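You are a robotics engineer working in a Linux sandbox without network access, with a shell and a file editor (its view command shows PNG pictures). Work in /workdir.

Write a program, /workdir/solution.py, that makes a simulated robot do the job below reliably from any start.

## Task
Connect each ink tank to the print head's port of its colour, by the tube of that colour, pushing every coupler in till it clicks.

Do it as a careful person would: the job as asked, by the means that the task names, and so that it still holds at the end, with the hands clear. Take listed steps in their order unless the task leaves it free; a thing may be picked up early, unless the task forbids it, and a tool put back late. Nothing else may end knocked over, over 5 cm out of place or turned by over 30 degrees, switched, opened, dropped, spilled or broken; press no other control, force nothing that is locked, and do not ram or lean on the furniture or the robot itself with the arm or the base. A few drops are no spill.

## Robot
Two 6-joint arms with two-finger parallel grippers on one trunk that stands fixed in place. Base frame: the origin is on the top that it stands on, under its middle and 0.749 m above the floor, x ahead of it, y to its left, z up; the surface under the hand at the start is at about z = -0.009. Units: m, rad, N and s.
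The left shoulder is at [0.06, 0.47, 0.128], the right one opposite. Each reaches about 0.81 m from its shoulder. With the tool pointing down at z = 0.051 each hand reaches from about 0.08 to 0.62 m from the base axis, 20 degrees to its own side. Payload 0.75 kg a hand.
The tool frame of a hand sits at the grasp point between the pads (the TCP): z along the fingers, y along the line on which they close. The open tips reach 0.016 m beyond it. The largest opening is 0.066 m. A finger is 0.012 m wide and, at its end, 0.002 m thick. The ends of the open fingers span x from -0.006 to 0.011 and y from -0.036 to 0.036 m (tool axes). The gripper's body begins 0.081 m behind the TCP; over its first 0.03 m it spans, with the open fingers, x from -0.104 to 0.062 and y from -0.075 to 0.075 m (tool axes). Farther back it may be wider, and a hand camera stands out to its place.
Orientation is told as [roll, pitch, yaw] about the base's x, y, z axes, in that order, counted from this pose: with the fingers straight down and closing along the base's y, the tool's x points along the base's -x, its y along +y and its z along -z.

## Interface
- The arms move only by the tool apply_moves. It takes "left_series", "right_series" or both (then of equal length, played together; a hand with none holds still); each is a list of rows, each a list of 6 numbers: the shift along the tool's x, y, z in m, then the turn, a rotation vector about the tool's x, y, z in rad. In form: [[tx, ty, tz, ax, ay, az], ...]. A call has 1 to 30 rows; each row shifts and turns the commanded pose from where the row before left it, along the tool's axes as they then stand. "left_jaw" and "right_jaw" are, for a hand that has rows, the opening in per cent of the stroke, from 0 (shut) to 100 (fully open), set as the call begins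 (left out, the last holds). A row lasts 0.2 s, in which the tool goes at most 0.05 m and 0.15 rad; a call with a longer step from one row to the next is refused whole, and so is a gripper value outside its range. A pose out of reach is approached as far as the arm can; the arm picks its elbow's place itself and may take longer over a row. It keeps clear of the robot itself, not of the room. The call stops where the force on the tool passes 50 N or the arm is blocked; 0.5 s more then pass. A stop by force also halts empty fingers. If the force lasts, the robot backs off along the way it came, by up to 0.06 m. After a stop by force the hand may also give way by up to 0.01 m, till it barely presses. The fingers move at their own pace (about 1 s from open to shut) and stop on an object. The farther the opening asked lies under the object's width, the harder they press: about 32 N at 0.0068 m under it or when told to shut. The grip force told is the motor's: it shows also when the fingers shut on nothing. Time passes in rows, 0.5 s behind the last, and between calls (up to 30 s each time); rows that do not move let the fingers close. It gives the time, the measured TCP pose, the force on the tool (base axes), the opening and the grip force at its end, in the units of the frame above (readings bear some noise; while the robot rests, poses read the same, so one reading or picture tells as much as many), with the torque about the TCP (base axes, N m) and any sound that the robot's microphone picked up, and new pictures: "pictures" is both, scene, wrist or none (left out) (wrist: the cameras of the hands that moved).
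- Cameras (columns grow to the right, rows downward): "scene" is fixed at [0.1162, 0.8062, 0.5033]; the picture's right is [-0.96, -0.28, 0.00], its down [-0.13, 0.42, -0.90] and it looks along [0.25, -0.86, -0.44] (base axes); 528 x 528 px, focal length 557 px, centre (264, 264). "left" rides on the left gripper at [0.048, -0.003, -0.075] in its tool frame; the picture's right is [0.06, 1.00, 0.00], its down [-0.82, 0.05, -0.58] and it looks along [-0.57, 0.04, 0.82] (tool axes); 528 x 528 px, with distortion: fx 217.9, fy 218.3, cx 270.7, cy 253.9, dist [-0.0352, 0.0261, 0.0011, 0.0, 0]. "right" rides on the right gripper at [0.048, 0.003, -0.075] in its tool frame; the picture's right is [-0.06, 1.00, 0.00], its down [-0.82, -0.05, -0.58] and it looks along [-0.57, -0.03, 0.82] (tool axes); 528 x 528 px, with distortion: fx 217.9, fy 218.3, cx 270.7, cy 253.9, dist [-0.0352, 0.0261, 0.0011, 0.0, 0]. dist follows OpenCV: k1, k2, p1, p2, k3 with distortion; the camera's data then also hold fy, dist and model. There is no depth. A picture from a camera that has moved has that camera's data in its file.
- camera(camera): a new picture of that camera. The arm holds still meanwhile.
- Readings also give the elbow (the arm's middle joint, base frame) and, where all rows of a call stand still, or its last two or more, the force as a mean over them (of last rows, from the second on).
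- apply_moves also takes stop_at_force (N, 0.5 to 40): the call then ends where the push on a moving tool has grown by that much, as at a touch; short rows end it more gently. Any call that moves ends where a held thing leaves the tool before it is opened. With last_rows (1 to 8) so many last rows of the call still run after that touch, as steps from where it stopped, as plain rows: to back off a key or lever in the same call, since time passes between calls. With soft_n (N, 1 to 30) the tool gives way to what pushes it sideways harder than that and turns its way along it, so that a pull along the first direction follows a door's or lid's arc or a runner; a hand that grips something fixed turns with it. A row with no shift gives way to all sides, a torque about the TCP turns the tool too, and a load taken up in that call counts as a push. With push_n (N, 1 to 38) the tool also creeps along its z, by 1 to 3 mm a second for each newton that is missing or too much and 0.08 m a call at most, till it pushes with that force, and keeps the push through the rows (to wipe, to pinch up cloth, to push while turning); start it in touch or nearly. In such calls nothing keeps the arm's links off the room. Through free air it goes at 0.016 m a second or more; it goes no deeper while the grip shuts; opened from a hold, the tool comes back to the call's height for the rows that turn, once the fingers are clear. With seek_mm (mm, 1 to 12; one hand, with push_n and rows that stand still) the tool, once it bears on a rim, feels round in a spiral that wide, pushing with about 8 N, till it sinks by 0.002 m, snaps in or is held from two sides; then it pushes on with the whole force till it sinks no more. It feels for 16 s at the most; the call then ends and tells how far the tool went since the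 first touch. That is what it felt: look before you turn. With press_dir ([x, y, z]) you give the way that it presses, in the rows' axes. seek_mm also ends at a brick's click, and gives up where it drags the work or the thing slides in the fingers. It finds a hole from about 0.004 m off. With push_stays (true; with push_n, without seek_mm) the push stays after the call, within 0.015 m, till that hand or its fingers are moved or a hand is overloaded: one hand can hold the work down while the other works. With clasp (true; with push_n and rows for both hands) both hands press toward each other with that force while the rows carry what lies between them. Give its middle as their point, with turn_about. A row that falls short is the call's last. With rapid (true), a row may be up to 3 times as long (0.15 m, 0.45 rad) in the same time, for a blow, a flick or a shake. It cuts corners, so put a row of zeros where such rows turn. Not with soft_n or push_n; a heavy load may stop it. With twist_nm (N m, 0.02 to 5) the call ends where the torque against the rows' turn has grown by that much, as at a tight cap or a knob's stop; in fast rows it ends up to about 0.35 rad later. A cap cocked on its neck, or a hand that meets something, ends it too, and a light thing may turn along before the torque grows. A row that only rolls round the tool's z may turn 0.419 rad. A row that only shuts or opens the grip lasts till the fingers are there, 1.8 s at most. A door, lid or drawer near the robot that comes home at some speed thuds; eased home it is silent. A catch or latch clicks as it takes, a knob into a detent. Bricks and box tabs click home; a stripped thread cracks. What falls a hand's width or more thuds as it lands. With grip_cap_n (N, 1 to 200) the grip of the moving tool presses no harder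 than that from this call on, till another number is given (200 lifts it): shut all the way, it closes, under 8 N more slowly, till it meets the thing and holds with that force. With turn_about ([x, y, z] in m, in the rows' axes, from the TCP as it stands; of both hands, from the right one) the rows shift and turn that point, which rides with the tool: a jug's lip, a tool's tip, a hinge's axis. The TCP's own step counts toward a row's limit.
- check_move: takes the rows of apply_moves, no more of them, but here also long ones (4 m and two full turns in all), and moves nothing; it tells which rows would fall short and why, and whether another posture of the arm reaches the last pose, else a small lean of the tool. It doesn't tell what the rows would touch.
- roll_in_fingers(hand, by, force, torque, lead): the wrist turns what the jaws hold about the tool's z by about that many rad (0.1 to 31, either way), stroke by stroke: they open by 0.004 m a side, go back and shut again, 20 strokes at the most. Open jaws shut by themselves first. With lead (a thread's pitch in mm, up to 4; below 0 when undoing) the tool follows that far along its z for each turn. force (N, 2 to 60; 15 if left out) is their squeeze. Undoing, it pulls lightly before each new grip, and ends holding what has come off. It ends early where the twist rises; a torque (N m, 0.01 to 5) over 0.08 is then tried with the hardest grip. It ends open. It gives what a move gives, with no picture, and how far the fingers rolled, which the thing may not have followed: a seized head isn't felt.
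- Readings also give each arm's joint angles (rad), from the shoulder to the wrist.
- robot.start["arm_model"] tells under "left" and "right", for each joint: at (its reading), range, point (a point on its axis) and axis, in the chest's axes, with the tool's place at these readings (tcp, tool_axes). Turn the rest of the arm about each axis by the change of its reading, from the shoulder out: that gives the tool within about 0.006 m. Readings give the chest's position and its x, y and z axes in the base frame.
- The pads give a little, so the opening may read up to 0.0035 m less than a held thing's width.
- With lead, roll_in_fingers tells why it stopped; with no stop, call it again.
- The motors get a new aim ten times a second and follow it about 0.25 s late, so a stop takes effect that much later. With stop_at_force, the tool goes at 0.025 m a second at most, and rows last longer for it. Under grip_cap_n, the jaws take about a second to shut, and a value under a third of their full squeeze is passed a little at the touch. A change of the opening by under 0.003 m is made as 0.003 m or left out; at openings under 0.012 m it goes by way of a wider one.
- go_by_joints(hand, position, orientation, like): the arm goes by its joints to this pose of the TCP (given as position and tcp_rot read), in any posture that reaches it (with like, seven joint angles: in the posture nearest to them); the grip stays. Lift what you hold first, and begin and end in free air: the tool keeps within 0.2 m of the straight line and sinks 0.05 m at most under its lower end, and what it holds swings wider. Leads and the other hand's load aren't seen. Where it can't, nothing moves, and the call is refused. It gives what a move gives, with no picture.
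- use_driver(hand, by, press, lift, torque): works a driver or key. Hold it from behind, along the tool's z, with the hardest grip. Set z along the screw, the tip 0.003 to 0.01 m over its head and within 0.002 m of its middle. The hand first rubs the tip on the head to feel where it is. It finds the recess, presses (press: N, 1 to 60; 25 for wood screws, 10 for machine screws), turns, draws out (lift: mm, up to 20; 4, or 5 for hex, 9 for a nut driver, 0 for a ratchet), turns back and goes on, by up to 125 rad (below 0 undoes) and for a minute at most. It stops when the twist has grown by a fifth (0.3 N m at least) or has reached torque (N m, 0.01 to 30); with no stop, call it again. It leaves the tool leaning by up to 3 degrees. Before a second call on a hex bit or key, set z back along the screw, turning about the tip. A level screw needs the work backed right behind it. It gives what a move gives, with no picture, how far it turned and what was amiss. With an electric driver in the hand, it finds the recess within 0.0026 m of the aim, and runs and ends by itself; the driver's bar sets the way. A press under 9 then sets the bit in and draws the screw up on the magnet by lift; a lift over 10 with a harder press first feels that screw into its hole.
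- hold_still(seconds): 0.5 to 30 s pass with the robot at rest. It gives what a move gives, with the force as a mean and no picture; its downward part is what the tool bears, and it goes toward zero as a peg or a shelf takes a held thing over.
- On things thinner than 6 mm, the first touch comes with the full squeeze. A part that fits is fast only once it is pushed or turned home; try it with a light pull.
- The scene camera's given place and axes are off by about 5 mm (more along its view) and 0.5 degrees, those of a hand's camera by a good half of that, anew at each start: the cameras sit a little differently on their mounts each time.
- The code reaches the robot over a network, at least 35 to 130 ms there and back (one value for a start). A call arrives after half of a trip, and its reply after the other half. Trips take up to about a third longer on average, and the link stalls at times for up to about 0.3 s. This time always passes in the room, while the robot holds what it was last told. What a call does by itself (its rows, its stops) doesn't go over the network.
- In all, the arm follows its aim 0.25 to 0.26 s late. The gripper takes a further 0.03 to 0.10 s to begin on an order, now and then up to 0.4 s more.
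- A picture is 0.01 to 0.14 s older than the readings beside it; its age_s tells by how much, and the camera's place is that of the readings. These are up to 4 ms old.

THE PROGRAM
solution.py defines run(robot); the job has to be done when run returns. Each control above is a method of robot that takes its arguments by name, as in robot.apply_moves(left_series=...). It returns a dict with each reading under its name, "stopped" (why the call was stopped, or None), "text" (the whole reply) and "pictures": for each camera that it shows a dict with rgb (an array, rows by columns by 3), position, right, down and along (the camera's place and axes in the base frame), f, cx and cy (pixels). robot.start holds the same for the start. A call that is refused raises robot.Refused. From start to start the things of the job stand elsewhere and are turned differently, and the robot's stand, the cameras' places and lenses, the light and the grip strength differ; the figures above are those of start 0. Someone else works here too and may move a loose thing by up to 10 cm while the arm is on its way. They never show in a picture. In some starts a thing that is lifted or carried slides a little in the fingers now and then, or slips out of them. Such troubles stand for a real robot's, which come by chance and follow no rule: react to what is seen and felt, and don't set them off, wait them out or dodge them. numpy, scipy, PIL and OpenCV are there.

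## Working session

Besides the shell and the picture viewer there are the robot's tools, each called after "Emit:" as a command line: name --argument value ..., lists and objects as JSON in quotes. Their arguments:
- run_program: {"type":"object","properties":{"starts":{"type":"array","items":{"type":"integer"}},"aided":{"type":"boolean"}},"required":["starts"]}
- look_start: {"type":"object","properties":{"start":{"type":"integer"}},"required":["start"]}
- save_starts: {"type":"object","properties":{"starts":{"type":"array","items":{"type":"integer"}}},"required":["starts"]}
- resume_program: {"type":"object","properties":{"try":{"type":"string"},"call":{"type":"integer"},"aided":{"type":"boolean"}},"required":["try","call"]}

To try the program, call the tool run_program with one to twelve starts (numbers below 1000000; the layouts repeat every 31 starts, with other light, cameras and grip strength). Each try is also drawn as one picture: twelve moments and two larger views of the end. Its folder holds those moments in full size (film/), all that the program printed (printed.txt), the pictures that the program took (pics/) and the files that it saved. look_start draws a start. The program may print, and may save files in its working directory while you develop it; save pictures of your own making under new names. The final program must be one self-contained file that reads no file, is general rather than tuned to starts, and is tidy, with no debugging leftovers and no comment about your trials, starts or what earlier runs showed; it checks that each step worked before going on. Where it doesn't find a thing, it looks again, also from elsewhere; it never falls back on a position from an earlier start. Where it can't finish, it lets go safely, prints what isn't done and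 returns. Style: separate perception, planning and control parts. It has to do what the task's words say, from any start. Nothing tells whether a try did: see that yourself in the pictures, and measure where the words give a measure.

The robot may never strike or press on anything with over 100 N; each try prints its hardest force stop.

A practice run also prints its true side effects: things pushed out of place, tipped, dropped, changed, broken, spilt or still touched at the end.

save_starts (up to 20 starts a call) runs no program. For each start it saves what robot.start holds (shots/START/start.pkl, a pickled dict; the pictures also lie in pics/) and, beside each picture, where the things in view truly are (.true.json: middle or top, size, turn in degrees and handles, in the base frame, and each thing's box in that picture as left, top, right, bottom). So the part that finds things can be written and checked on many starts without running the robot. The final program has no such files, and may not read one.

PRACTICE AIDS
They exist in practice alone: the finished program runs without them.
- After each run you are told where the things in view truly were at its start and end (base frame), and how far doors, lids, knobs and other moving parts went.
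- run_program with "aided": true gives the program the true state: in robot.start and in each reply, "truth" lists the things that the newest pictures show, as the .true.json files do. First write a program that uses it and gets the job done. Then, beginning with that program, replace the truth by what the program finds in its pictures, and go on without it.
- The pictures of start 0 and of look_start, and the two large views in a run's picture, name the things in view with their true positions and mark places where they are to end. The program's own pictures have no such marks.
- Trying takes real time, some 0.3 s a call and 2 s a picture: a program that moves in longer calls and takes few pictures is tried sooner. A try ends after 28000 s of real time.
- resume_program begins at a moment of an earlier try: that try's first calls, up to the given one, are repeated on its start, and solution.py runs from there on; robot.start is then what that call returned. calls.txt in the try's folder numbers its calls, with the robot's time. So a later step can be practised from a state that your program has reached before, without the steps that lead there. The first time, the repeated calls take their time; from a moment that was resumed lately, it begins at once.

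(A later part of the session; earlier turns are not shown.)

```bash
cd /workdir && cat src/60_job.py
```

```text
# ----------------------------------------------------------------------- job

# Poses as x, y, z, heading and tilt (degrees) for the left hand; mirrored for the right.
PARKING = (0.3, 0.47, 0.24, 0, 0)
PANEL_SEARCH = ((0.24, 0.21, 0.22, -7, 40), (0.25, 0.1, 0.24, -10, 34), (0.26, 0.32, 0.24, 5, 34),
                (0.24, 0.18, 0.22, 0, 48), (0.22, 0.25, 0.26, 0, 25))
TABLE_SEARCH = ((0.27, 0.14, 0.19, -80, 10), (0.27, 0.3, 0.19, -90, 5), (0.2, 0.25, 0.19, 0, -10),
                (0.24, 0.2, 0.19, 80, 0), (0.28, 0.36, 0.2, 110, 5), (0.31, 0.46, 0.21, 80, 15),
                (0.31, 0.32, 0.22, 0, 18))
# Views of a panel as angle (degrees), distance and place along it.
PANEL_VIEWS = ((0, 0.16, 0), (-35, 0.13, 0), (15, 0.1, 0), (0, 0.025, 0.05), (-10, 0.025, -0.05))
# Where the nose is aimed, across and up from the middle of the port, try by try.
AIMS = ((0, 0.001), (0, 0.0015), (0, -0.0015), (0.002, 0.001), (-0.002, 0.001))
SEATED = 0.004


def mirrored(side, x, y, z, heading, tilt):
    return pose([x, SIDES[side] * y, z], hand_rotation(SIDES[side] * heading * DEG, tilt * DEG))


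def mate(end):
    """The other end of the same tube."""
    return other_side(end[0]), end[1]


class Job:
    """Keeps track of the eight tube ends, each named by its side and ink."""

    def __init__(self, robot):
        self.arms = {side: Arm(robot, side) for side in SIDES}
        self.survey = Survey([arm.model for arm in self.arms.values()])
        self.loose = {}
        self.stuck = set()
        self.unlatched = set()
        self.plugged = set()
        self.setbacks = Counter()
        self.failed_grips = []

    # What is known

    def open_ends(self):
        return [end for end in itertools.product(SIDES, INKS) if end not in self.plugged]

    def station(self, side):
        return max(self.survey.stations, key=lambda station: SIDES[side] * station.shape[1])

    def port(self, end):
        return self.station(end[0]).port(end[1])

    def hanging_line(self, end):
        return hanging_line(self.port(end), self.port(mate(end)))

    def planner(self, side):
        room = Room(self.survey, [self.port(end) for end in self.plugged | self.unlatched])
        return Planner(self.arms[side].model, room, self.survey.table)

    def couplers_in(self, view, ink, doubt):
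        room = self.planner("left").room
        return find_couplers(view, ink, self.survey.rest_height, self.survey.scale, doubt,
                             lambda places: (places[:, 0] > -0.04) & room.in_sight(view.camera[:3, 3], places))

    def note_couplers(self, views):
        """Updates where the loose ends lie; gives those that were seen."""
        middle = np.mean([self.station(side).shape[1] for side in SIDES])
        best = {}
        for view, ink in itertools.product(views, INKS):
            sides = [side for side in SIDES if (side, ink) not in self.plugged]
            for fit in self.couplers_in(view, ink, 0.002) if sides else ():
                end = max(sides, key=lambda side: SIDES[side] * (fit.frame[1, 3] - middle)), ink
                known = end in self.loose and np.linalg.norm(self.loose[end][:3, 3] - fit.frame[:3, 3]) < 0.03
                merit = fit.merit - np.linalg.norm(view.local(fit.frame[:3, 3]))
                if (known or fit.merit > 0.8 or end not in self.loose) and merit > best.get(end, (-1,))[0]:
                    best[end] = merit, resting_pose(view, fit, self.survey.rest_height)
        self.loose.update({end: frame for end, (_, frame) in best.items()})
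        log("    saw", " ".join("%s%s(%d,%d,%d,%d|%.2f)" % (e[0][0], e[1][0], *mm(f[:3, 3] - UP * self.survey.rest_height), dg(heading_of(f)), m) for e, (m, f) in sorted(best.items())))  # dev
        return set(best)

    # Moving about

    def go(self, side, goal, gap=None, held=None):
        arm = self.arms[side]
        for _ in range(2):
            path = None if goal is None else self.planner(side).route(arm.joints, goal, max(arm.gap, gap or 0), held)
            if path is None:
                log("    no route", side, None if goal is None else mm(goal[:3, 3]))  # dev
                return False
            if arm.follow(path, gap):
                return True
            if held is not None:
                break
        return False

    def look_from(self, side, goal):
        return self.arms[side].look() if self.go(side, goal, FULL_GAP) else None

    def park(self, side):
        goal = mirrored(side, *PARKING)
        if np.linalg.norm(self.arms[side].tool[:3, 3] - goal[:3, 3]) > 0.03:
            self.go(side, goal)

    def make_way_for(self, side):
        self.park(other_side(side))

    # Looking

    def look_over_table(self, side, offset=(0, 0, 0)):
        self.make_way_for(side)
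        views = [self.look_from(side, shifted(mirrored(side, *entry), offset)) for entry in TABLE_SEARCH]
        return [view for view in views if view]

    def look_at_panel(self, side):
        """Looks till both rows of ports are known, and then at this side's from all round."""
        self.make_way_for(side)
        sign, views = SIDES[side], []
        search, close = list(PANEL_SEARCH), list(PANEL_VIEWS)
        while close:
            if views and len(self.survey.stations) == 2:
                angle, distance, aside = close.pop(0)
                goal = self.planner(side).panel_vantage(self.station(side).frame, sign * angle * DEG, distance, sign * aside)
            elif search:
                goal = mirrored(side, *search.pop(0))
            else:
                return None
            view = self.look_from(side, goal)
            if view:
                views.append(view)
                self.survey.add_discs(view, find_discs(view))
                self.survey.solve()
        return views

    def survey_table(self):
        """Finds the stations and the loose ends, and calibrates the arms on them; tells whether it could."""
        surveys = {}
        for side in 2 * list(SIDES):
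            tag("panel")  # dev
            views = None if side in surveys else self.look_at_panel(side)
            tag("table")  # dev
            if views:
                surveys[side] = views + self.look_over_table(side)
        views = sum(surveys.values(), [])
        for doubt in (0.01, 0.003):
            if len(surveys) < 2 or len(self.survey.stations) < 2:
                return False
            self.survey.forget_sightings()
            for view in views:
                view.place()
                self.survey.add_discs(view, find_discs(view))
            for view, ink in itertools.product(views, INKS):
                for fit in self.couplers_in(view, ink, doubt):
                    if fit.support > 0.85 and fit.merit > 0.85:
                        self.survey.add_coupler(view, ink, fit.frame[:3, 3])
            self.survey.solve()
        for view in views:
            view.place()
        log_survey(self.survey)  # dev
        self.note_couplers(views)
        return True

    def find_again(self, end):
        """Looks where an end last lay, and farther round if it is gone; gives the view."""
        side = end[0]
        for attempt in range(3):
            if end not in self.loose or attempt == 2:
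                self.loose.pop(end, None)
                shift = 0.03 * (self.setbacks[end] % 3 - 1)
                if end not in self.note_couplers(self.look_over_table(side, (shift, shift, 0))):
                    return None
            goal = self.planner(side).table_vantage(self.loose[end][:3, 3], attempt + self.setbacks[end])
            view = self.look_from(side, goal)
            if view and end in self.note_couplers([view]):
                return view
        return None

    def inspect(self, first_side):
        """Looks at both panels and takes back every end that is not seated in its port."""
        gaps = {}
        tag("inspect")  # dev
        for side in (first_side, other_side(first_side)):
            self.make_way_for(side)
            for angle in (0, -20, 20):
                ends = [end for end in self.plugged if end[0] == side and gaps.get(end, np.inf) > SEATED]
                goal = self.planner(side).panel_vantage(self.station(side).frame, angle * DEG, 0.1)
                view = self.look_from(side, goal) if ends else None
                for end in ends if view else ():
                    gap = seating_gap(view, end[1], self.port(end), self.survey.scale)
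                    gaps[end] = min(gap, gaps.get(end, np.inf))
        popped = sum(arm.sounds.pop("pop", 0) for arm in self.arms.values())
        for rank, end in enumerate(sorted(gaps, key=gaps.get, reverse=True)):
            if gaps[end] > SEATED or rank < popped:
                self.plugged.remove(end)
                self.unlatched.add(end)

    # Working

    def in_the_way(self, end):
        """For the other tubes' loose ends, how much this end would hinder taking them once it is plugged."""
        line = self.hanging_line(end)
        return {other: overhang(line, frame[:3, 3]) for other, frame in self.loose.items() if other[1] != end[1]}

    def cost(self, end):
        """Ends go from the panels backward, first those that neither cover nor drag another."""
        def from_panel(which):
            return -carry(inverse(self.port(which)), self.loose[which][:3, 3])[0] if which in self.loose else 0.3

        if end in self.unlatched:
            return -1.0
        cost = 0.6 * sum(self.in_the_way(end).values()) + 0.1 * from_panel(end) + 0.1 * max(self.setbacks[end] - 1, 0)
        if mate(end) not in self.plugged:
            cost += 0.05 + (from_panel(end) + from_panel(mate(end))) / 2
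        if mate(end) in self.loose:
            cost += 0.5 * max(np.linalg.norm((self.port(end) - self.loose[mate(end)])[:3, 3]) - TUBE_REACH, 0)
        return cost

    def spots_for(self, end, frame, view, least_move=0.0):
        anchor = self.port(mate(end))[:3, 3] if mate(end) in self.plugged | self.unlatched else None
        lines = [self.hanging_line((end[0], ink)) for ink in INKS if ink != end[1]]
        return self.planner(end[0]).handy_spots(frame, lambda points: view.clutter(points, end[1]), lines, anchor, least_move)

    def choose_grip(self, end, frame, grips):
        """The first grip that has not failed there before and that the arm can get to."""
        arm, planner = self.arms[end[0]], self.planner(end[0])
        failed = [grip for grip, place in self.failed_grips if np.linalg.norm(place - frame[:3, 3]) < 0.015]
        for grip in itertools.islice((grip for grip in grips if grip not in failed), 60):
            path = planner.route(arm.joints, grip.tool(frame), grip.gap)
            if path is not None and arm.allows(path):
                log("    grip", dg(grip.tilt), dg(grip.lean), grip.backward, "clear", mm(planner.clearance(grip.tool(frame))))  # dev
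                if abs(arm.gap - grip.gap) > 0.003:
                    arm.set_gap(grip.gap)
                return grip
        log("    no grip")  # dev
        return None

    def hover_over(self, end, spots, port):
        """Brings the hand over an end, ready to take it; gives the grip, or None."""
        side = end[0]
        planner = self.planner(side)
        for _ in range(3):
            coupler = self.loose[end]
            grip = self.choose_grip(end, coupler, planner.grips(coupler, spots, port, self.survey.scale))
            if grip is None:
                self.stuck.add(end)
                return None
            if not self.go(side, grip.tool(coupler, HOVER)) or end not in self.note_couplers([self.arms[side].look()]):
                self.failed_grips.append((grip, coupler[:3, 3]))
                return None
            moved = step_between(coupler, self.loose[end])
            if np.linalg.norm(moved[:3]) < 0.02 and abs(moved[5]) < 0.4 and planner.can_take(grip, self.loose[end], -0.001):
                return grip
        return None

    def check_hold(self, end, held):
        """The held coupler's pose by a new picture, or None if it is not held well; and the view."""
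        arm = self.arms[end[0]]
        view = arm.look()
        measured = measure_held(view, end[1], held, self.survey.scale) if arm.gap > 0.011 else None
        return (None if measured is None or is_covered(view, end[1], measured, self.survey.scale) else measured), view

    def set_down(self, side, held, spots):
        """Lays a held coupler on a handy spot, or else where the hand is."""
        arm = self.arms[side]
        tag("down")  # dev
        if arm.gap < 0.003:
            arm.set_gap(GRIP_GAP)
            return
        goal = self.planner(side).spot_for(arm.tool, held, spots)
        log("    set down", None if goal is None else (mm((goal @ held)[:3, 3]), dg(heading_of(goal @ held))))  # dev
        if goal is None or not self.go(side, shifted(goal, UP * 0.02), held=held):
            lowest = carry(arm.tool, hand_points(GRIP_GAP, held))[:, 2].min()
            goal = shifted(arm.tool, UP * (self.survey.table + 0.004 - lowest))
        arm.lay_down(goal)

    def plug(self, end, taken):
        """Carries a held coupler to its port and pushes it in; tells whether it was left there."""
        side, ink = end
        arm, planner, scale = self.arms[side], self.planner(side), self.survey.scale
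        port = planner.port_roll(self.port(end), taken, scale)
        if port is None or not self.go(side, tool_at_port(port, taken, scale, -STANDOFF), held=taken):
            return False
        correction = np.zeros(3)
        for aim in AIMS:
            held, view = self.check_hold(end, taken)
            port = None if held is None else planner.port_roll(self.port(end), held, scale)
            if port is None:
                return False
            disc = fit_disc(view, ink, port, self.station(side).shape[5], [2e-4, 0.003, 0.003, 1e-4, 1e-4, 1e-4],
                            (6, 3, 2), held)
            log("    disc", sd(step_between(self.port(end), disc.frame)), disc.seen, "%.2f %.2f" % (disc.support, disc.error), mm(correction))  # dev
            mouth = (disc.frame if disc.support > 0.7 and disc.seen >= 10 else port) @ pose(correction + [0, *aim])
            nose = nose_of(held, scale)
            arm.approach(mouth, nose)
            if arm.push(mouth, nose, most=36):
                self.plugged.add(end)
                arm.leave_port(mouth)
                return True
            depth = arm.nose_in(mouth, nose)[0]
            if depth > 0.006 and seating_gap(arm.look(), ink, port, scale, held=True) < 0.008:
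                arm.set_gap(arm.gap + 0.006)
                self.push_from_behind(end)
                return True
            if depth < 0.002:
                # A nose that meets the panel early is farther from the camera than it seemed, so lower too.
                correction += np.clip(depth, -0.003, 0.002) * np.array([1, 0, -0.7])
            arm.draw_out(mouth, nose)
        return False

    def pusher(self, end):
        """The port's frame and the nose in the tool's axes, for a push on the back of a coupler."""
        for tilt in (22, 30, 14):
            held = held_by_collar(tilt * DEG, self.survey.scale)
            port = self.planner(end[0]).port_roll(self.port(end), held, self.survey.scale)
            if port is not None:
                break
        return self.port(end) if port is None else port, nose_of(held, self.survey.scale)

    def push_from_behind(self, end):
        """Pushes home a coupler that sits in its port, with the fingers round its collar, where they cannot slide."""
        arm = self.arms[end[0]]
        mouth, nose = self.pusher(end)
        log("    behind", dg(step_between(self.port(end), mouth)[3]))  # dev
        for depth in (0.001, 0.0):
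            arm.move_nose(mouth, nose, depth)
        arm.set_gap(COLLAR_GAP)
        arm.move_nose(mouth, nose, 0.006, free=False)
        (self.plugged if arm.push(mouth, nose, most=45) else self.unlatched).add(end)
        arm.look()  # dev
        arm.leave_port(mouth)

    def latch(self, end):
        """Goes back to a coupler that was left in its port without a click."""
        side, ink = end
        self.make_way_for(side)
        self.unlatched.remove(end)
        mouth, nose = self.pusher(end)
        tag("latch")  # dev
        if self.go(side, mouth @ pose([0, 0, 0.03]) @ inverse(nose), GRIP_GAP + 0.006):
            if seating_gap(self.arms[side].look(), ink, self.port(end), self.survey.scale) < NOSE_LENGTH:
                self.push_from_behind(end)

    def work_on(self, end, port):
        """Takes an end to its port, if one is given and can be reached, or else to where it is easier to take."""
        side = end[0]
        arm, scale = self.arms[side], self.survey.scale
        self.make_way_for(side)
        tag("find")  # dev
        view = self.find_again(end)
        if view is None:
            self.stuck.add(end)
            return
        spots = self.spots_for(end, self.loose[end], view, 0.03)
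        tag("hover")  # dev
        grip = self.hover_over(end, spots, port)
        if grip is None:
            return
        tag("take")  # dev
        taken = arm.take(grip, self.loose[end], 2 * scale * BODY_HALF[1])
        if taken is None:
            self.failed_grips.append((grip, self.loose[end][:3, 3]))
            return
        held, _ = self.check_hold(end, taken)
        tag("plug")  # dev
        ready = held is not None and port is not None and grip.can_plug
        if ready and self.planner(side).can_plug(arm.tool, held, port, scale) and self.plug(end, taken):
            del self.loose[end]
        else:
            held = taken if held is None else held
            self.set_down(side, held, spots)
            self.loose[end] = level_pose([*arm.tool[:2, 3], self.survey.rest_height], heading_of(arm.tool @ held))

    def tug(self, end):
        """Moves an end that cannot be found or taken, by its tube."""
        side, ink = end
        arm, planner = self.arms[side], self.planner(side)
        self.stuck.remove(end)
        tag("tug")  # dev
        views = self.look_over_table(side)
        if end not in self.loose and end in self.note_couplers(views):
            return
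        tip = self.loose[end][:3, 3] if end in self.loose else np.array([0.25, SIDES[side], 0])
        pieces = find_tube(views, ink, self.survey.table + TUBE_WIDTH / 2,
                           lambda view, places: planner.room.in_sight(view.camera[:3, 3], places))
        pieces.sort(key=lambda piece: abs(np.linalg.norm(piece[:3, 3] - tip) - 0.07))
        log("    tug", len(pieces))  # dev
        for piece in pieces[::8][:20]:
            toward = np.dot(piece[:3, 0], tip - piece[:3, 3]) > 0
            piece = level_pose([*piece[:2, 3], self.survey.rest_height - 0.001], heading_of(piece) + np.pi * (not toward))
            view = min(views, key=lambda view: np.linalg.norm(view.project(piece[:3, 3]) - view.centre * [1, 0.5]))
            spots = self.spots_for(end, piece, view, 0.07)
            grip = self.choose_grip(end, piece, planner.tube_grips(piece, spots))
            if grip is not None and self.go(side, grip.tool(piece, HOVER)):
                log("    piece", mm(piece[:3, 3]), dg(heading_of(piece))); arm.look()  # dev
                self.failed_grips.append((grip, piece[:3, 3]))
                held = arm.take(grip, piece, self.survey.scale * TUBE_WIDTH)
                if held is not None:
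                    self.set_down(side, held, spots)
                    self.loose.pop(end, None)
                return

    def step(self, end):
        """Does whatever brings an end nearer to being connected."""
        blockers = [other for other, share in self.in_the_way(end).items() if share > 0.5 and self.setbacks[other] < 4]
        if end in self.unlatched:
            self.latch(end)
        elif end in self.stuck:
            self.tug(end)
        elif blockers:
            end = blockers[0]
            log("    aside", end)  # dev
            self.work_on(end, None)
        else:
            self.work_on(end, self.port(end))
        if end not in self.plugged:
            self.setbacks[end] += 1
            if self.setbacks[end] % 5 == 0 and end not in self.unlatched:
                self.stuck.add(end)

    def connect(self):
        if not self.survey_table():
            return
        for _ in range(60):
            ends = [end for end in self.open_ends() if self.setbacks[end] < 12]
            if not ends:
                return
            end = min(ends, key=self.cost)
            log("==", end, "t %.0f" % max(a.reply["t"] for a in self.arms.values()), "views", _NV["left"], _NV["right"])  # dev
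            self.step(end)
            if not self.open_ends() or any(arm.sounds["pop"] for arm in self.arms.values()):
                self.inspect(end[0])

    def finish(self):
        """Lets go, takes the hands away and tells what is left undone."""
        for side in SIDES:
            self.park(side)
        for side, ink in self.open_ends():
            print(f"Not done: the {ink} tube is not connected to the {'tank' if side == 'left' else 'print head'}.")


def run(robot):
    job = Job(robot)
    try:
        job.connect()
    finally:
        dump(robot, stations=[(s.order, s.shape) for s in job.survey.stations], general=job.survey.general, plugged=job.plugged)  # dev
        job.finish()
```

```bash
cd /workdir && cat src/00_head.py src/50_control.py
```

```text
"""Connects every ink tank to the print head's port of the same colour.

The arms first calibrate themselves on what their hand cameras see. Then each
coupler is picked up, measured in the fingers, steered to its port by sight and
pushed in till it clicks.

Parts: geometry, perception, calibration, planning, control, and the job itself.
Lengths are in m, angles in rad, forces in N, and poses are 4 x 4 matrices.
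"""
import itertools
from collections import Counter
from dataclasses import dataclass

import cv2
import numpy as np
from scipy.optimize import least_squares
from scipy.spatial.transform import Rotation

INKS = ("cyan", "magenta", "yellow", "black")
SIDES = {"left": 1.0, "right": -1.0}
DEG = np.pi / 180
UP = np.array([0.0, 0.0, 1.0])
FULL_GAP = 0.066
PAD_GIVE = 0.0003

# Shapes at nominal size. A coupler's frame lies in the middle of its body with x
# along the nose; a port's frame lies in its mouth with x pointing inward.
BODY_HALF = np.array([0.0137, 0.0077, 0.0077])
BODY_ROUNDING = 0.002
NOSE_LENGTH = 0.014
NOSE_RADIUS = 0.0027
COLLAR_LENGTH = 0.008
COLLAR_RADIUS = 0.005
DISC_RADIUS = 0.0168
TUBE_WIDTH = 0.006
TUBE_REACH = 0.48


# ------------------------------------------------------------------- control

STIFFNESS = np.array([86.0, 180.0, 230.0, 21.0, 76.0, 20.0])
FRICTION_BAND = np.array([0.002, 0.014, 0.008, 0.003, 0.002, 0.001])


class Arm:
    """Moves one arm along true poses and keeps its latest readings.

    The joints are soft and stick, so the aim that the motors are given has to
    run ahead of where they are, by `lead`, which is at most the friction band.
    """

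    def __init__(self, robot, side):
        self.robot, self.side = robot, side
        self.model = ArmModel(robot.start, side)
        self.lead = np.zeros(6)
        self.sounds = Counter()
        self._take(robot.start)

    def _take(self, reply):
        self.reply = reply
        self.joints = self.model.joints_in(reply)
        self.gap = reply[self.side + "_finger_gap"]
        self.force = np.array(reply[self.side + "_wrist_force"])
        heard = " ".join(line for line in reply["text"].splitlines() if line.startswith("heard"))
        self.sounds.update(sound for sound in ("snap", "pop") if sound in heard)

    @property
    def tool(self):
        return self.model.true_tool(self.joints)

    def look(self):
        picture = self.robot.camera(camera=self.side)["pictures"][self.side]
        record_view(self, picture)  # dev
        return View(self.model, picture, self.joints, self.gap)

    def _rows(self, aims):
        frames = self.model.read_tool(np.vstack([self.joints + self.lead, aims]))
        return np.array([step_between(a, b) for a, b in zip(frames, frames[1:])])

    def _within_row_limits(self, aims):
        rows = self._rows(aims)
        counts = 1 + np.maximum(np.linalg.norm(rows[:, :3], axis=1) // 0.048, np.linalg.norm(rows[:, 3:], axis=1) // 0.145)
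        return np.vstack([np.linspace(before, aim, int(count) + 1)[1:]
                          for before, aim, count in zip([self.joints + self.lead, *aims], aims, counts)])

    def allows(self, path):
        """Asks the robot whether it could follow a path without meeting itself."""
        picks = np.linspace(0, len(path) - 1, min(len(path), 30)).round().astype(int)
        reply = self.robot.check_move(**{self.side + "_series": self._rows(np.array(path)[picks]).tolist()})
        if "short" in reply["text"] or not _NV.get("chk"): _NV["chk"] = 1; log("    check:", reply["text"][:300])  # dev
        return "short by" not in reply["text"]

    def play(self, aims, gap=None, **options):
        """Gives the motors one aim for each row; tells whether all were played."""
        if gap is not None:
            options[self.side + "_jaw"] = float(np.clip(100 * gap / FULL_GAP, 0, 100))
        aims = self._within_row_limits(aims)
        for first in range(0, len(aims), 30):
            part = aims[first:first + 30]
            self._take(self.robot.apply_moves(**{self.side + "_series": self._rows(part).tolist()}, **options))
            self.lead = part[-1] - self.joints
            record_move(self)  # dev
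            if self.reply["stopped"] or "out of reach" in self.reply["text"]:
                self.lead = np.zeros(6)
                return False
        return True

    def follow(self, path, gap=None, free=True):
        """Follows joint angles, leading each joint by its friction.

        In `free` air any miss is put down to drift of the aim, so the next move makes up for it.
        """
        aims, reached, lead = [], self.joints, self.lead
        for joints in path:
            moves = np.abs(joints - reached) > 0.001
            lead = np.where(moves, FRICTION_BAND * np.sign(joints - reached), lead)
            reached = np.where(moves, joints, reached)
            aims.append(reached + lead)
        done = self.play(np.array(aims + aims[-1:]), gap)
        if done and free:
            self.lead = lead
        return done

    def travel(self, goal, pace=0.02, free=True):
        """Goes to a true pose in a straight line."""
        path = tool_line(self.model, self.joints, goal, pace)
        return path is not None and self.follow(path, free=free)

    def settle(self, goal, pace, tolerance):
        """Goes to a true pose and corrects what is left over."""
        for _ in range(3):
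            self.travel(goal, pace)
            if np.linalg.norm(self.tool[:3, 3] - goal[:3, 3]) < tolerance:
                return True
        return False

    def set_gap(self, gap):
        self.play([self.joints + self.lead], gap)
        self.lead = np.clip(self.lead, -FRICTION_BAND, FRICTION_BAND)

    def rise(self, height):
        """Draws the fingers up in their own plane."""
        sideways = self.tool[:3, 1]
        self.travel(shifted(self.tool, height * unit(UP - sideways * sideways[2])), 0.012)

    def take(self, grip, coupler, width):
        """Picks up a lying coupler from above it; gives its pose in the tool's axes, or None.

        Where the jaws catch a tube beside it too, they take it again above that tube.
        """
        self.settle(grip.tool(coupler, 0.02), 0.01, 0.0015)
        held = None
        for rise in (0.0, TUBE_WIDTH):
            goal = grip.tool(coupler, rise)
            self.travel(goal, 0.006, free=False)
            log("    down", sd(step_between(goal, self.tool)), self.force)  # dev
            if self.tool[2, 3] - goal[2, 3] + rise > 0.01:
                break
            self.set_gap(0.0)
            log("    gap", mm(self.gap - width), self.reply[self.side + "_gripper_force"])  # dev
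            if width - 0.0015 < self.gap < 1.28 * width:
                held = grip.held(self.tool, coupler)
                break
            too_wide = self.gap > width
            self.set_gap(grip.gap + 0.004)
            if not too_wide:
                break
        self.rise(HOVER)
        return held

    def lay_down(self, goal):
        self.travel(goal, 0.008, free=False)
        self.set_gap(GRIP_GAP + 0.004)
        self.rise(HOVER)

    def nose_in(self, mouth, nose):
        """Where a held nose's tip is, in a port's axes."""
        return carry(inverse(mouth), (self.tool @ nose)[:3, 3])

    def move_nose(self, mouth, nose, depth, free=True):
        return self.travel(mouth @ pose([depth, 0, 0]) @ inverse(nose), 0.004 if free else 0.0025, free)

    def press(self, mouth, nose, ahead, forces):
        """Aims a held nose a little `ahead` along a port's axis and adds a force to each row.

        The arm is far softer sideways than along its reach, so a plain push would
        go askew. Each joint is wound up by just what the force asks of it instead.
        """
        aim = mouth @ pose(self.nose_in(mouth, nose) + [ahead, 0, 0])
        joints = self.model.joints_for(aim @ inverse(nose), self.joints)
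        if joints is None:
            return False
        tool, jacobian = self.model.jacobian(joints + self.model.errors[:6])
        axis = mouth[:3, 0]
        advance = np.linalg.solve(jacobian, np.r_[np.sign(ahead) * axis, 0, 0, 0])
        winding = np.r_[axis, np.cross(tool[:3, :3] @ nose[:3, 3], axis)] @ jacobian / STIFFNESS
        done = self.play(joints + FRICTION_BAND * np.clip(advance / 0.3, -1, 1) + np.outer(forces, winding))
        log("    press", forces[-1], sd(step_between(mouth, self.tool @ nose)), np.round(-self.force @ mouth[:3, :3]), self.sounds["snap"])  # dev
        return done

    def approach(self, mouth, nose):
        """Brings a held nose up to a port in stages, each of which corrects the last."""
        for depth in (-0.014, -0.009, -0.006, 0.001):
            self.move_nose(mouth, nose, depth, free=depth < 0)
        log("    touch", mm(self.nose_in(mouth, nose)))  # dev

    def push(self, mouth, nose, most):
        """Pushes harder step by step and then eases off; tells whether it clicked.

        It gives up where the nose stands on the panel or the fingers slide.
        """
        clicks = self.sounds["snap"]
        entered = min(self.nose_in(mouth, nose)[0] + 0.002, 0.0025)
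        force = 7
        pressing = self.press(mouth, nose, 0.002, [1, 2, 4, 6, force, force])
        while pressing and self.sounds["snap"] == clicks and max(1.5 * force, np.linalg.norm(self.force)) < most:
            depth, *aside = self.nose_in(mouth, nose)
            if not entered < depth < NOSE_LENGTH + 0.003 or np.linalg.norm(aside) > 0.005:
                break
            force += 2
            pressing = self.press(mouth, nose, 0.0015, [force - 1, force, force])
        self.press(mouth, nose, 0.0, np.linspace(force, 0, 2 + force // 2)[1:] if pressing else [0])
        return self.sounds["snap"] > clicks

    def draw_out(self, mouth, nose):
        for force in range(1, 12):
            if self.nose_in(mouth, nose)[0] < 0.003:
                break
            self.press(mouth, nose, -0.002, [-force, -force])
        self.move_nose(mouth, nose, -STANDOFF)

    def leave_port(self, mouth):
        self.set_gap(GRIP_GAP + 0.002)
        self.travel(shifted(self.tool, mouth[:3, :3] @ [-0.006, 0, 0.03]), 0.006)
```

```bash
cd /workdir && cat src/40_planning.py src/10_geometry.py
```

```text
# ------------------------------------------------------------------ planning

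PAD = np.array([0.004, 0.0, 0.009])
FINGER_EDGE = np.array([-0.004, 0.0, 0.012])
GRIP_GAP = 0.024
COLLAR_GAP = 0.007
HOVER = 0.04
CARRY_HEIGHT = 0.09
STANDOFF = 0.022


def box_edges(low, high, spacing=0.012):
    corners = [np.array(corner) for corner in itertools.product(*zip(low, high))]
    return np.vstack([np.linspace(a, b, 2 + int(np.linalg.norm(a - b) / spacing))
                      for a, b in itertools.combinations(corners, 2) if np.count_nonzero(a != b) == 1])


HAND_BODY = np.vstack([
    box_edges([-0.021, -0.076, -0.100], [0.021, 0.076, -0.075]),   # rail
    box_edges([0.020, -0.011, -0.093], [0.062, 0.011, -0.075]),    # camera
    box_edges([-0.112, -0.027, -0.138], [-0.065, 0.027, -0.098]),  # bracket
    box_edges([-0.040, -0.040, -0.220], [0.040, 0.040, -0.130])])  # wrist


def hand_points(gap, held=None):
    """Points on the hand's edges, and on a held coupler, in the tool's axes."""
    points = [HAND_BODY]
    for sign, (tip, root) in itertools.product((-1, 1), ((-0.002, -0.029), (0.009, 0.029))):
        knee = np.array([root, sign * (gap / 2 + 0.027), -0.045])
        points += [np.linspace([tip, sign * (gap / 2 + 0.002), 0.016], knee, 12), knee - np.outer([0.01, 0.02], UP)]
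    if held is not None:
        points.append(carry(held, box_edges(-BODY_HALF, BODY_HALF)))
        points.append(carry(held, [[BODY_HALF[0] + NOSE_LENGTH, 0, 0]]))
    return np.vstack(points)


class Room:
    """What stands on the table, as boxes: the robot's own feet, the stations, plugged couplers."""

    def __init__(self, survey=None, plugged=()):
        boxes = [(np.eye(4), [-0.05, -0.048, -0.02], [0.048, 0.048, 0.055]),
                 (np.eye(4), [-0.03, -0.03, 0.0], [0.03, 0.03, 1.0])]
        for sign in SIDES.values():
            foot = pose([0.06, 0.47 * sign, 0])
            boxes += [(foot, [-0.062, -0.062, -0.02], [0.062, 0.062, 0.085]),
                      (foot, [-0.05, -0.05, 0.0], [0.05, 0.05, 0.17])]
        for station in survey.stations if survey else ():
            half, scale = 2 * station.shape[4], survey.scale
            boxes += [(station.frame, [0, -half - 0.007, -0.06], [0.11, half + 0.007, 0.031 * scale]),
                      (station.frame, [0.02, -half, 0], [0.09, half, 0.125 * scale])]
        boxes += [(port, [-0.04, -0.009, -0.009], [0, 0.009, 0.009]) for port in plugged]
        self.boxes = [(inverse(frame), np.array(low), np.array(high)) for frame, low, high in boxes]

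    def clearances(self, points):
        """Each point's distance from the nearest box; below zero inside."""
        distances = []
        for into, low, high in self.boxes:
            local = carry(into, points)
            beyond = np.maximum(low - local, local - high)
            distances.append(np.linalg.norm(np.maximum(beyond, 0), axis=-1) + np.minimum(beyond.max(axis=-1), 0))
        return np.min(distances, axis=0)

    def in_sight(self, eye, points):
        """Whether no box stands between the eye and each point."""
        free = np.ones(len(points), bool)
        for into, low, high in self.boxes:
            start = carry(into, eye)
            crossings = (np.array([low, high])[:, None] - start) / (carry(into, points) - start + 1e-12)
            enters, leaves = crossings.min(axis=0).max(axis=1), crossings.max(axis=0).min(axis=1)
            free &= np.maximum(enters, 0) > np.minimum(leaves, 1)
        return free


@dataclass(frozen=True)
class Grip:
    """A way to take a lying coupler: `along` its body, and from behind or `backward`."""
    tilt: float
    lean: float
    backward: bool
    along: float

    @property
    def can_plug(self):
        """Whether the fingers stay off the panel with the coupler pushed home."""
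        return not self.backward and 7 * DEG < self.tilt < 33 * DEG and self.along < 0

    @property
    def gap(self):
        return GRIP_GAP + 0.008 * abs(np.sin(self.lean))

    def tool(self, coupler, rise=0.0):
        """The tool's pose with the fingertips just off the table, or `rise` farther back."""
        heading = heading_of(coupler) + np.pi * self.backward
        rotation = hand_rotation(heading, self.tilt, self.lean)
        tool = pose(carry(coupler, [self.along, 0, 0]) - rotation @ PAD, rotation)
        away = -hand_rotation(heading, 0.0, self.lean)[:, 2]
        too_low = coupler[2, 3] - 0.007 - carry(tool, hand_points(self.gap))[:, 2].min()
        return shifted(tool, away * (too_low / away[2] + rise))

    def held(self, tool, coupler):
        """The coupler in the tool's axes once the jaws have squared it up."""
        place = carry(inverse(tool), coupler[:3, 3]) * [1, 0, 1]
        return pose(place, hand_rotation(np.pi * self.backward, self.tilt).T)


def all_grips():
    """Every grip, the handiest first."""
    grips = [Grip(tilt * DEG, lean * DEG, backward, -0.002 - 0.0004 * (20 - tilt) * (0 < tilt < 20 and not backward))
             for tilt, lean, backward in itertools.product(
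                 (20, 26, 32, 40, 14, 8, 0, -12, -24), (0, -10, 10, -18, 18, -26, 26, -33, 33), (False, True))]
    return sorted(grips, key=lambda grip: (abs(grip.tilt - 20 * DEG) if grip.can_plug else 0.7 + abs(grip.tilt) / 2)
                  + 1.3 * abs(grip.lean))


def outward_heading(side, frame):
    """A coupler's heading, unwrapped around the way in which its end of the tube runs."""
    along_tube = SIDES[side] * np.pi / 2
    return along_tube + wrapped(heading_of(frame) - along_tube)


def hanging_line(port, far_port):
    """Seen from above, the half of a connected tube that is nearer to a port."""
    knots = np.vstack([carry(port, [[0, 0, 0], [-0.17, 0, 0]]), carry(far_port, [[-0.17, 0, 0], [0, 0, 0]])])
    share = np.linspace(0, 0.5, 26)[:, None]
    return ([1, 3, 3, 1] * share ** np.arange(4) * (1 - share) ** np.arange(4)[::-1]) @ knots[:, :2]


def overhang(line, places):
    """How much a hanging tube is in the way of taking things: 1 by its port, less farther out."""
    by_port = np.linalg.norm(line - line[0], axis=1) < 0.05
    radius = np.where(by_port, 0.08, 0.045)
    distances = np.linalg.norm(np.asarray(places)[..., None, :2] - line, axis=-1)
    return np.max(np.where(by_port, 1.0, 0.3) * ramp(distances / radius, 1.0, 0.4), axis=-1)


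def joint_line(start, goal):
    count = int(np.ceil(np.abs((goal - start) * [2.0, 1.8, 1.4, 1, 1, 1]).max() / 0.09))
    return list(np.linspace(start, goal, max(count, 1) + 1)[1:])


def tool_line(model, joints, goal, pace=0.02):
    """Joint angles, row by row, along a straight line to a true pose; None if out of reach."""
    path, start = [], model.true_tool(joints)
    step = step_between(start, goal)
    count = int(np.ceil(max(np.linalg.norm(step[:3]) / pace, np.linalg.norm(step[3:]) / 0.08, 1)))
    for share in np.arange(1, count + 1) / count:
        joints = model.joints_for(nudged(start, share * step), joints)
        if joints is None:
            return None
        path.append(joints)
    return path


class Planner:
    """Finds postures, grips and routes for one arm."""

    def __init__(self, model, room, table):
        self.model, self.room, self.table = model, room, table
        self.shoulder = model.points[1]
        self.spin = np.sign(model.axes[:, 2]) * [1, 0, 0, 0, 0, 1]

    def posture(self, tool, reach=0.592):
        """Joint angles for a true pose, well inside the arm's limits, or None."""
        wrist = carry(tool, [0, 0, -0.2]) - self.shoulder
        if np.linalg.norm(wrist) > reach or np.linalg.norm(wrist[:2]) < 0.11:
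            return None
        waist = np.arctan2(wrist[1], wrist[0])
        roll = wrapped(np.arctan2(-tool[0, 1], tool[1, 1]) - waist)
        joints = self.model.joints_for(tool, self.spin * [waist, 0, 0, 0, 0, roll] + [0, 0.1, 1.5, 0, 1.3, 0])
        if joints is None:
            return None
        joints = wrapped(joints)
        low, high = self.model.limits.T
        inside = np.all((joints > low + 0.1) & (joints < high - 0.1))
        return joints if inside and joints[2] > 0.42 and joints[4] > 0.3 else None

    def clearance(self, tool, gap=GRIP_GAP, held=None):
        return self.room.clearances(carry(tool, hand_points(gap, held))).min()

    def route(self, start, goal, gap, held=None):
        """Joint angles that lead up, across and down to a true pose, or None."""
        end, here = self.posture(goal), self.model.true_tool(start)
        if end is None:
            return None
        points = hand_points(gap, held)
        needed = min(0.012, self.clearance(here, gap, held) - 0.001, self.clearance(goal, gap, held) - 0.001)
        best, best_clearance = None, needed - 0.008
        for height, *backs in itertools.product((CARRY_HEIGHT, 0.14, 0.22), (0.0, 0.05, 0.1), (0.0, 0.06)):
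            vias = [self.posture(shifted(frame, [-back, 0, max(self.table + height - frame[2, 3], 0)]), 0.6)
                    for frame, back in zip((here, goal), backs)]
            vias = [own if via is None else via for via, own in zip(vias, (start, end))]
            across = joint_line(*vias)
            heights = self.model.true_tool(np.array(across))[:, 2, 3]
            if heights.min() < min(self.table + 0.07, heights[0] - 0.01, heights[-1] - 0.01):
                continue
            path = joint_line(start, vias[0]) + across + joint_line(vias[1], end)
            tools = self.model.true_tool(np.array(path))
            swept = points @ tools[:, :3, :3].transpose(0, 2, 1) + tools[:, None, :3, 3]
            clearance = self.room.clearances(swept).min()
            if clearance > needed:
                return path
            if clearance > best_clearance:
                best, best_clearance = path, clearance
        return best

    def vantage(self, target, choices):
        """The first of (heading, tilt, distance) from which the hand can look at a place."""
        for heading, tilt, distance in choices:
            rotation = hand_rotation(heading, tilt)
            tool = pose(target - rotation @ [0.1 * distance + 0.005, 0, distance], rotation)
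            open_view = self.room.in_sight(carry(tool, self.model.mount[:3, 3]), target[None])[0]
            roomy = np.linalg.norm((carry(tool, [0, 0, -0.2]) - self.shoulder)[:2]) > 0.16
            if open_view and roomy and self.clearance(tool, FULL_GAP) > 0.03 and self.posture(tool) is not None:
                return tool
        return None

    def table_vantage(self, place, attempt=0):
        outward = np.arctan2(*(place - self.shoulder)[1::-1])
        turns = np.roll([0, 50, -50, 100, -100, 150, -150], -attempt) * DEG
        return self.vantage(place, [(outward + angle, tilt * DEG, distance) for distance, angle, tilt in
                                    itertools.product((0.15, 0.22), turns, (5, 20, -12, 35))])

    def panel_vantage(self, frame, angle, distance, aside=0.0):
        tilts = (48, 38, 28) if distance > 0.05 else (24, 34, 44)
        return self.vantage(carry(frame, [-0.05, aside, 0.01]),
                            [(heading_of(frame) + angle * share, tilt * DEG, distance * farther)
                             for share, farther, tilt in itertools.product((1, 0.5, 0, -0.5), (1, 1.4), tilts)])

    def port_roll(self, port, held, scale):
        """The port's frame, rolled about its axis as little as the arm needs, or None."""
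        for reach, angle in itertools.product((0.57, 0.59), (0, 8, -8, 16, -16, 24, -24, 32, -32)):
            rolled = port @ pose(rotation=turn([angle * DEG, 0, 0]))
            near, home = (tool_at_port(rolled, held, scale, depth) for depth in (-STANDOFF, NOSE_LENGTH * scale))
            if self.clearance(home, 0.016) > -0.001 and all(self.posture(t, reach) is not None for t in (near, home)):
                return rolled
        return None

    def turns_freely(self, tool, coupler, goal_tool, goal):
        """Whether the wrist can take a coupler to its goal without looping the tube."""
        start, end = self.posture(tool, 0.6), self.posture(goal_tool)
        if start is None or end is None:
            return False
        turned = outward_heading(self.model.side, goal) - outward_heading(self.model.side, coupler)
        return abs((end - start) @ self.spin - turned) < np.pi

    def can_plug(self, tool, held, port, scale):
        rolled = self.port_roll(port, held, scale)
        return rolled is not None and self.turns_freely(tool, tool @ held, tool_at_port(rolled, held, scale, 0.0), port)

    def can_take(self, grip, coupler, margin):
        tools = [grip.tool(coupler, rise) for rise in (0.0, HOVER / 2, HOVER)]
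        if min(self.clearance(tool, grip.gap) for tool in tools) < margin:
            return False
        low, high = self.posture(tools[0]), self.posture(tools[2])
        return low is not None and high is not None and np.abs(high - low).max() < 1

    def handy_spots(self, coupler, clutter, lines, anchor, least_move):
        """Poses on the open table where a coupler is easy to take, the nearest and barest first."""
        sign = SIDES[self.model.side]
        steps = np.arange(-8, 9) * 0.025
        places = coupler[:3, 3] + [[x, y, 0] for x in steps for y in steps if np.hypot(x, y) >= least_move]
        places[:, 2] = self.table + BODY_HALF[2]
        radius = np.linalg.norm((places - self.shoulder)[:, :2], axis=1)
        good = (radius > 0.2) & (radius < 0.47) & (places[:, 0] > 0.1) & (self.room.clearances(places) > 0.1)
        good &= (places[:, 0] < 0.42) & (sign * places[:, 1] < 0.48) & (np.linalg.norm(places, axis=1) > 0.2)
        if anchor is not None:
            good &= np.linalg.norm(places - anchor, axis=1) < max(np.linalg.norm(coupler[:3, 3] - anchor), 0.38)
        spots = []
        for place, heading in itertools.product(places[good], sign * np.radians([40, 60, 80])):
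            if abs(heading - np.arctan2(*(place - self.shoulder)[1::-1])) < 135 * DEG:
                spots.append(level_pose(place, heading))
        if not spots:
            return []
        patch = [[x, y, -0.004] for x in np.arange(-0.03, 0.031, 0.005) for y in np.arange(-0.02, 0.021, 0.005)]
        covered = clutter(np.array([carry(spot, patch) for spot in spots]))
        costs = [np.linalg.norm(spot[:3, 3] - coupler[:3, 3]) + 0.05 * abs(heading_of(spot) - sign * np.pi / 2)
                 + 0.2 * max(overhang(line, spot[:3, 3]) for line in lines) for spot in spots]
        return [spots[index] for index in np.argsort(costs + 0.1 * covered.max(axis=1) + 0.5 * covered.mean(axis=1))[:40]]

    def spot_for(self, tool, held, spots):
        """The tool's pose for laying a held coupler on the first spot that suits, or None."""
        for spot in spots:
            goal = spot @ inverse(held)
            lowest = carry(goal, hand_points(GRIP_GAP))[:, 2].min()
            goal = shifted(goal, UP * max(self.table + 0.001 - lowest, 0))
            if self.clearance(goal) > 0.01 and self.turns_freely(tool, tool @ held, goal, spot):
                return goal
        return None

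    def grips(self, coupler, spots, port, scale):
        """Grips that take a coupler to its port, if one is given, or else to a handier spot; the best first."""
        offered = set()
        for margin, direct, grip in itertools.product((0.005, 0.0), (True, False), all_grips()):
            if grip in offered or (direct and not (port is not None and grip.can_plug)):
                continue
            if self.can_take(grip, coupler, margin):
                tool = grip.tool(coupler)
                held = grip.held(tool, coupler)
                if self.can_plug(tool, held, port, scale) if direct else self.spot_for(tool, held, spots) is not None:
                    offered.add(grip)
                    yield grip

    def tube_grips(self, piece, spots):
        """Grips that take a piece of tube to one of the spots."""
        for backward, tilt in itertools.product((False, True), (0, 12, -12, 24)):
            grip = Grip(tilt * DEG, 0.0, backward, 0.0)
            tool = grip.tool(piece)
            if self.can_take(grip, piece, 0.005) and self.spot_for(tool, grip.held(tool, piece), spots) is not None:
                yield grip


def held_by_collar(tilt, scale):
    """A coupler in the tool's axes when the fingers' front edges bear on the back of its body."""
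    return pose(FINGER_EDGE, hand_rotation(0.0, tilt).T) @ pose([scale * BODY_HALF[0], 0, 0])


def nose_of(held, scale):
    return held @ pose([scale * (BODY_HALF[0] + NOSE_LENGTH), 0, 0])


def tool_at_port(port, held, scale, depth):
    """The tool's pose that puts a held coupler's nose so deep into a port."""
    return port @ pose([depth, 0, 0]) @ inverse(nose_of(held, scale))


# ------------------------------------------------------------------ geometry

def other_side(side):
    return "right" if side == "left" else "left"


def turn(vector):
    """Rotation matrix of a rotation vector."""
    return cv2.Rodrigues(np.asarray(vector, float))[0]


def turn_vector(rotation):
    return Rotation.from_matrix(rotation).as_rotvec()


def pose(position=(0, 0, 0), rotation=np.eye(3)):
    matrix = np.eye(4)
    matrix[:3, :3], matrix[:3, 3] = rotation, position
    return matrix


def level_pose(position, heading):
    return pose(position, turn(UP * heading))


def heading_of(frame):
    return np.arctan2(frame[1, 0], frame[0, 0])


def inverse(frame):
    return pose(-frame[:3, :3].T @ frame[:3, 3], frame[:3, :3].T)


def carry(frame, points):
    """Takes points from a frame's axes to its parent's."""
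    return np.asarray(points, float) @ frame[:3, :3].T + frame[:3, 3]


def shifted(frame, shift):
    return pose(frame[:3, 3] + shift, frame[:3, :3])


def nudged(frame, step):
    """The frame after a shift and a turn along its own axes."""
    return frame @ pose(step[:3], turn(step[3:6]))


def step_between(start, end):
    relative = inverse(start) @ end
    return np.r_[relative[:3, 3], turn_vector(relative[:3, :3])]


def unit(vectors):
    return vectors / np.maximum(np.linalg.norm(vectors, axis=-1, keepdims=True), 1e-12)


def wrapped(angle):
    return (angle + np.pi) % (2 * np.pi) - np.pi


def hand_rotation(heading=0.0, tilt=0.0, lean=0.0):
    """Fingers down, tilted toward the heading and then leaned about it."""
    return turn(UP * heading) @ turn([lean, 0, 0]) @ turn([0, -tilt, 0]) @ np.diag([-1.0, 1.0, -1.0])


def read_pose(reply, side):
    rotation = Rotation.from_euler("xyz", reply[side + "_tcp_rot"]).as_matrix()
    return pose(reply[side + "_position"], rotation @ hand_rotation())


class ArmModel:
    """An arm's kinematics, both as its motors read them and as they truly are.

    `errors` holds the calibration: six joint offsets, the shift of the arm's
    foot, and the shift and turn of the camera on its mount.
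    """

    JOINTS = [0, 1, 3, 4, 5, 6]

    def __init__(self, start, side):
        model = start["arm_model"][side]
        chest = np.array(start["chest position"])
        self.side = side
        self.home = np.array(model["at"])[self.JOINTS]
        self.limits = np.array(model["range"])[self.JOINTS]
        self.points = np.array(model["point"])[self.JOINTS] + chest
        self.axes = unit(np.array(model["axis"])[self.JOINTS])
        self.twists = np.zeros((6, 4, 4))
        self.twists[:, :3, :3] = np.cross(np.eye(3), self.axes[:, None])
        self.twists[:, :3, 3] = np.cross(self.points, self.axes)
        axes = Rotation.from_matrix(np.array(model["tool_axes"]).T).as_matrix()
        self.tool = pose(np.array(model["tcp"]) + chest, axes)
        picture = start["pictures"][side]
        axes = Rotation.from_matrix(np.array([picture[k] for k in ("right", "down", "along")]).T)
        self.mount = inverse(read_pose(start, side)) @ pose(picture["position"], axes.as_matrix())
        self.errors = np.zeros(15)

    def links(self, joints):
        """How each link has moved from the home posture, for one posture or many."""
        angles = (joints - self.home).T[..., None, None]
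        moves = [np.eye(4) + np.sin(angle) * twist + (1 - np.cos(angle)) * squared
                 for angle, twist, squared in zip(angles, self.twists, self.twists @ self.twists)]
        return np.array(list(itertools.accumulate(moves, np.matmul)))

    def joint_places(self, links):
        return np.einsum("nij,nj->ni", links[:, :3, :3], self.points) + links[:, :3, 3]

    def read_tool(self, joints):
        return self.links(joints)[-1] @ self.tool

    def true_tool(self, joints):
        return pose(self.errors[6:9]) @ self.read_tool(joints + self.errors[:6])

    def camera(self, joints):
        return self.true_tool(joints) @ nudged(self.mount, self.errors[9:15])

    def jacobian(self, joints):
        """The tool's pose as read, and its shift and turn for each joint's turn."""
        links = self.links(joints)
        tool = links[-1] @ self.tool
        axes = np.einsum("nij,nj->ni", links[:, :3, :3], self.axes)
        return tool, np.vstack([np.cross(axes, tool[:3, 3] - self.joint_places(links)).T, axes.T])

    def joints_read_as(self, goal, near):
        """Joint angles close to `near` at which the tool reads as `goal`, or None."""
        joints = np.array(near, float)
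        for _ in range(25):
            tool, jacobian = self.jacobian(joints)
            miss = np.r_[goal[:3, 3] - tool[:3, 3], turn_vector(goal[:3, :3] @ tool[:3, :3].T)]
            if np.abs(miss).max() < 1e-5:
                return joints
            step = np.linalg.solve(jacobian.T @ jacobian + 1e-6 * np.eye(6), jacobian.T @ miss)
            joints += step * min(1.0, 0.4 / np.abs(step).max())
        return None

    def joints_for(self, goal, near):
        """Joint angles close to `near` at which the tool truly is at `goal`, or None."""
        joints = self.joints_read_as(shifted(goal, -self.errors[6:9]), near + self.errors[:6])
        return None if joints is None else joints - self.errors[:6]

    def joints_in(self, reply):
        """A reply's joint angles, refined by its more finely told tool pose."""
        coarse = np.array(reply[self.side + "_joint angles"])[self.JOINTS]
        fine = self.joints_read_as(read_pose(reply, self.side), coarse)
        return coarse if fine is None or np.abs(fine - coarse).max() > 0.02 else fine
```

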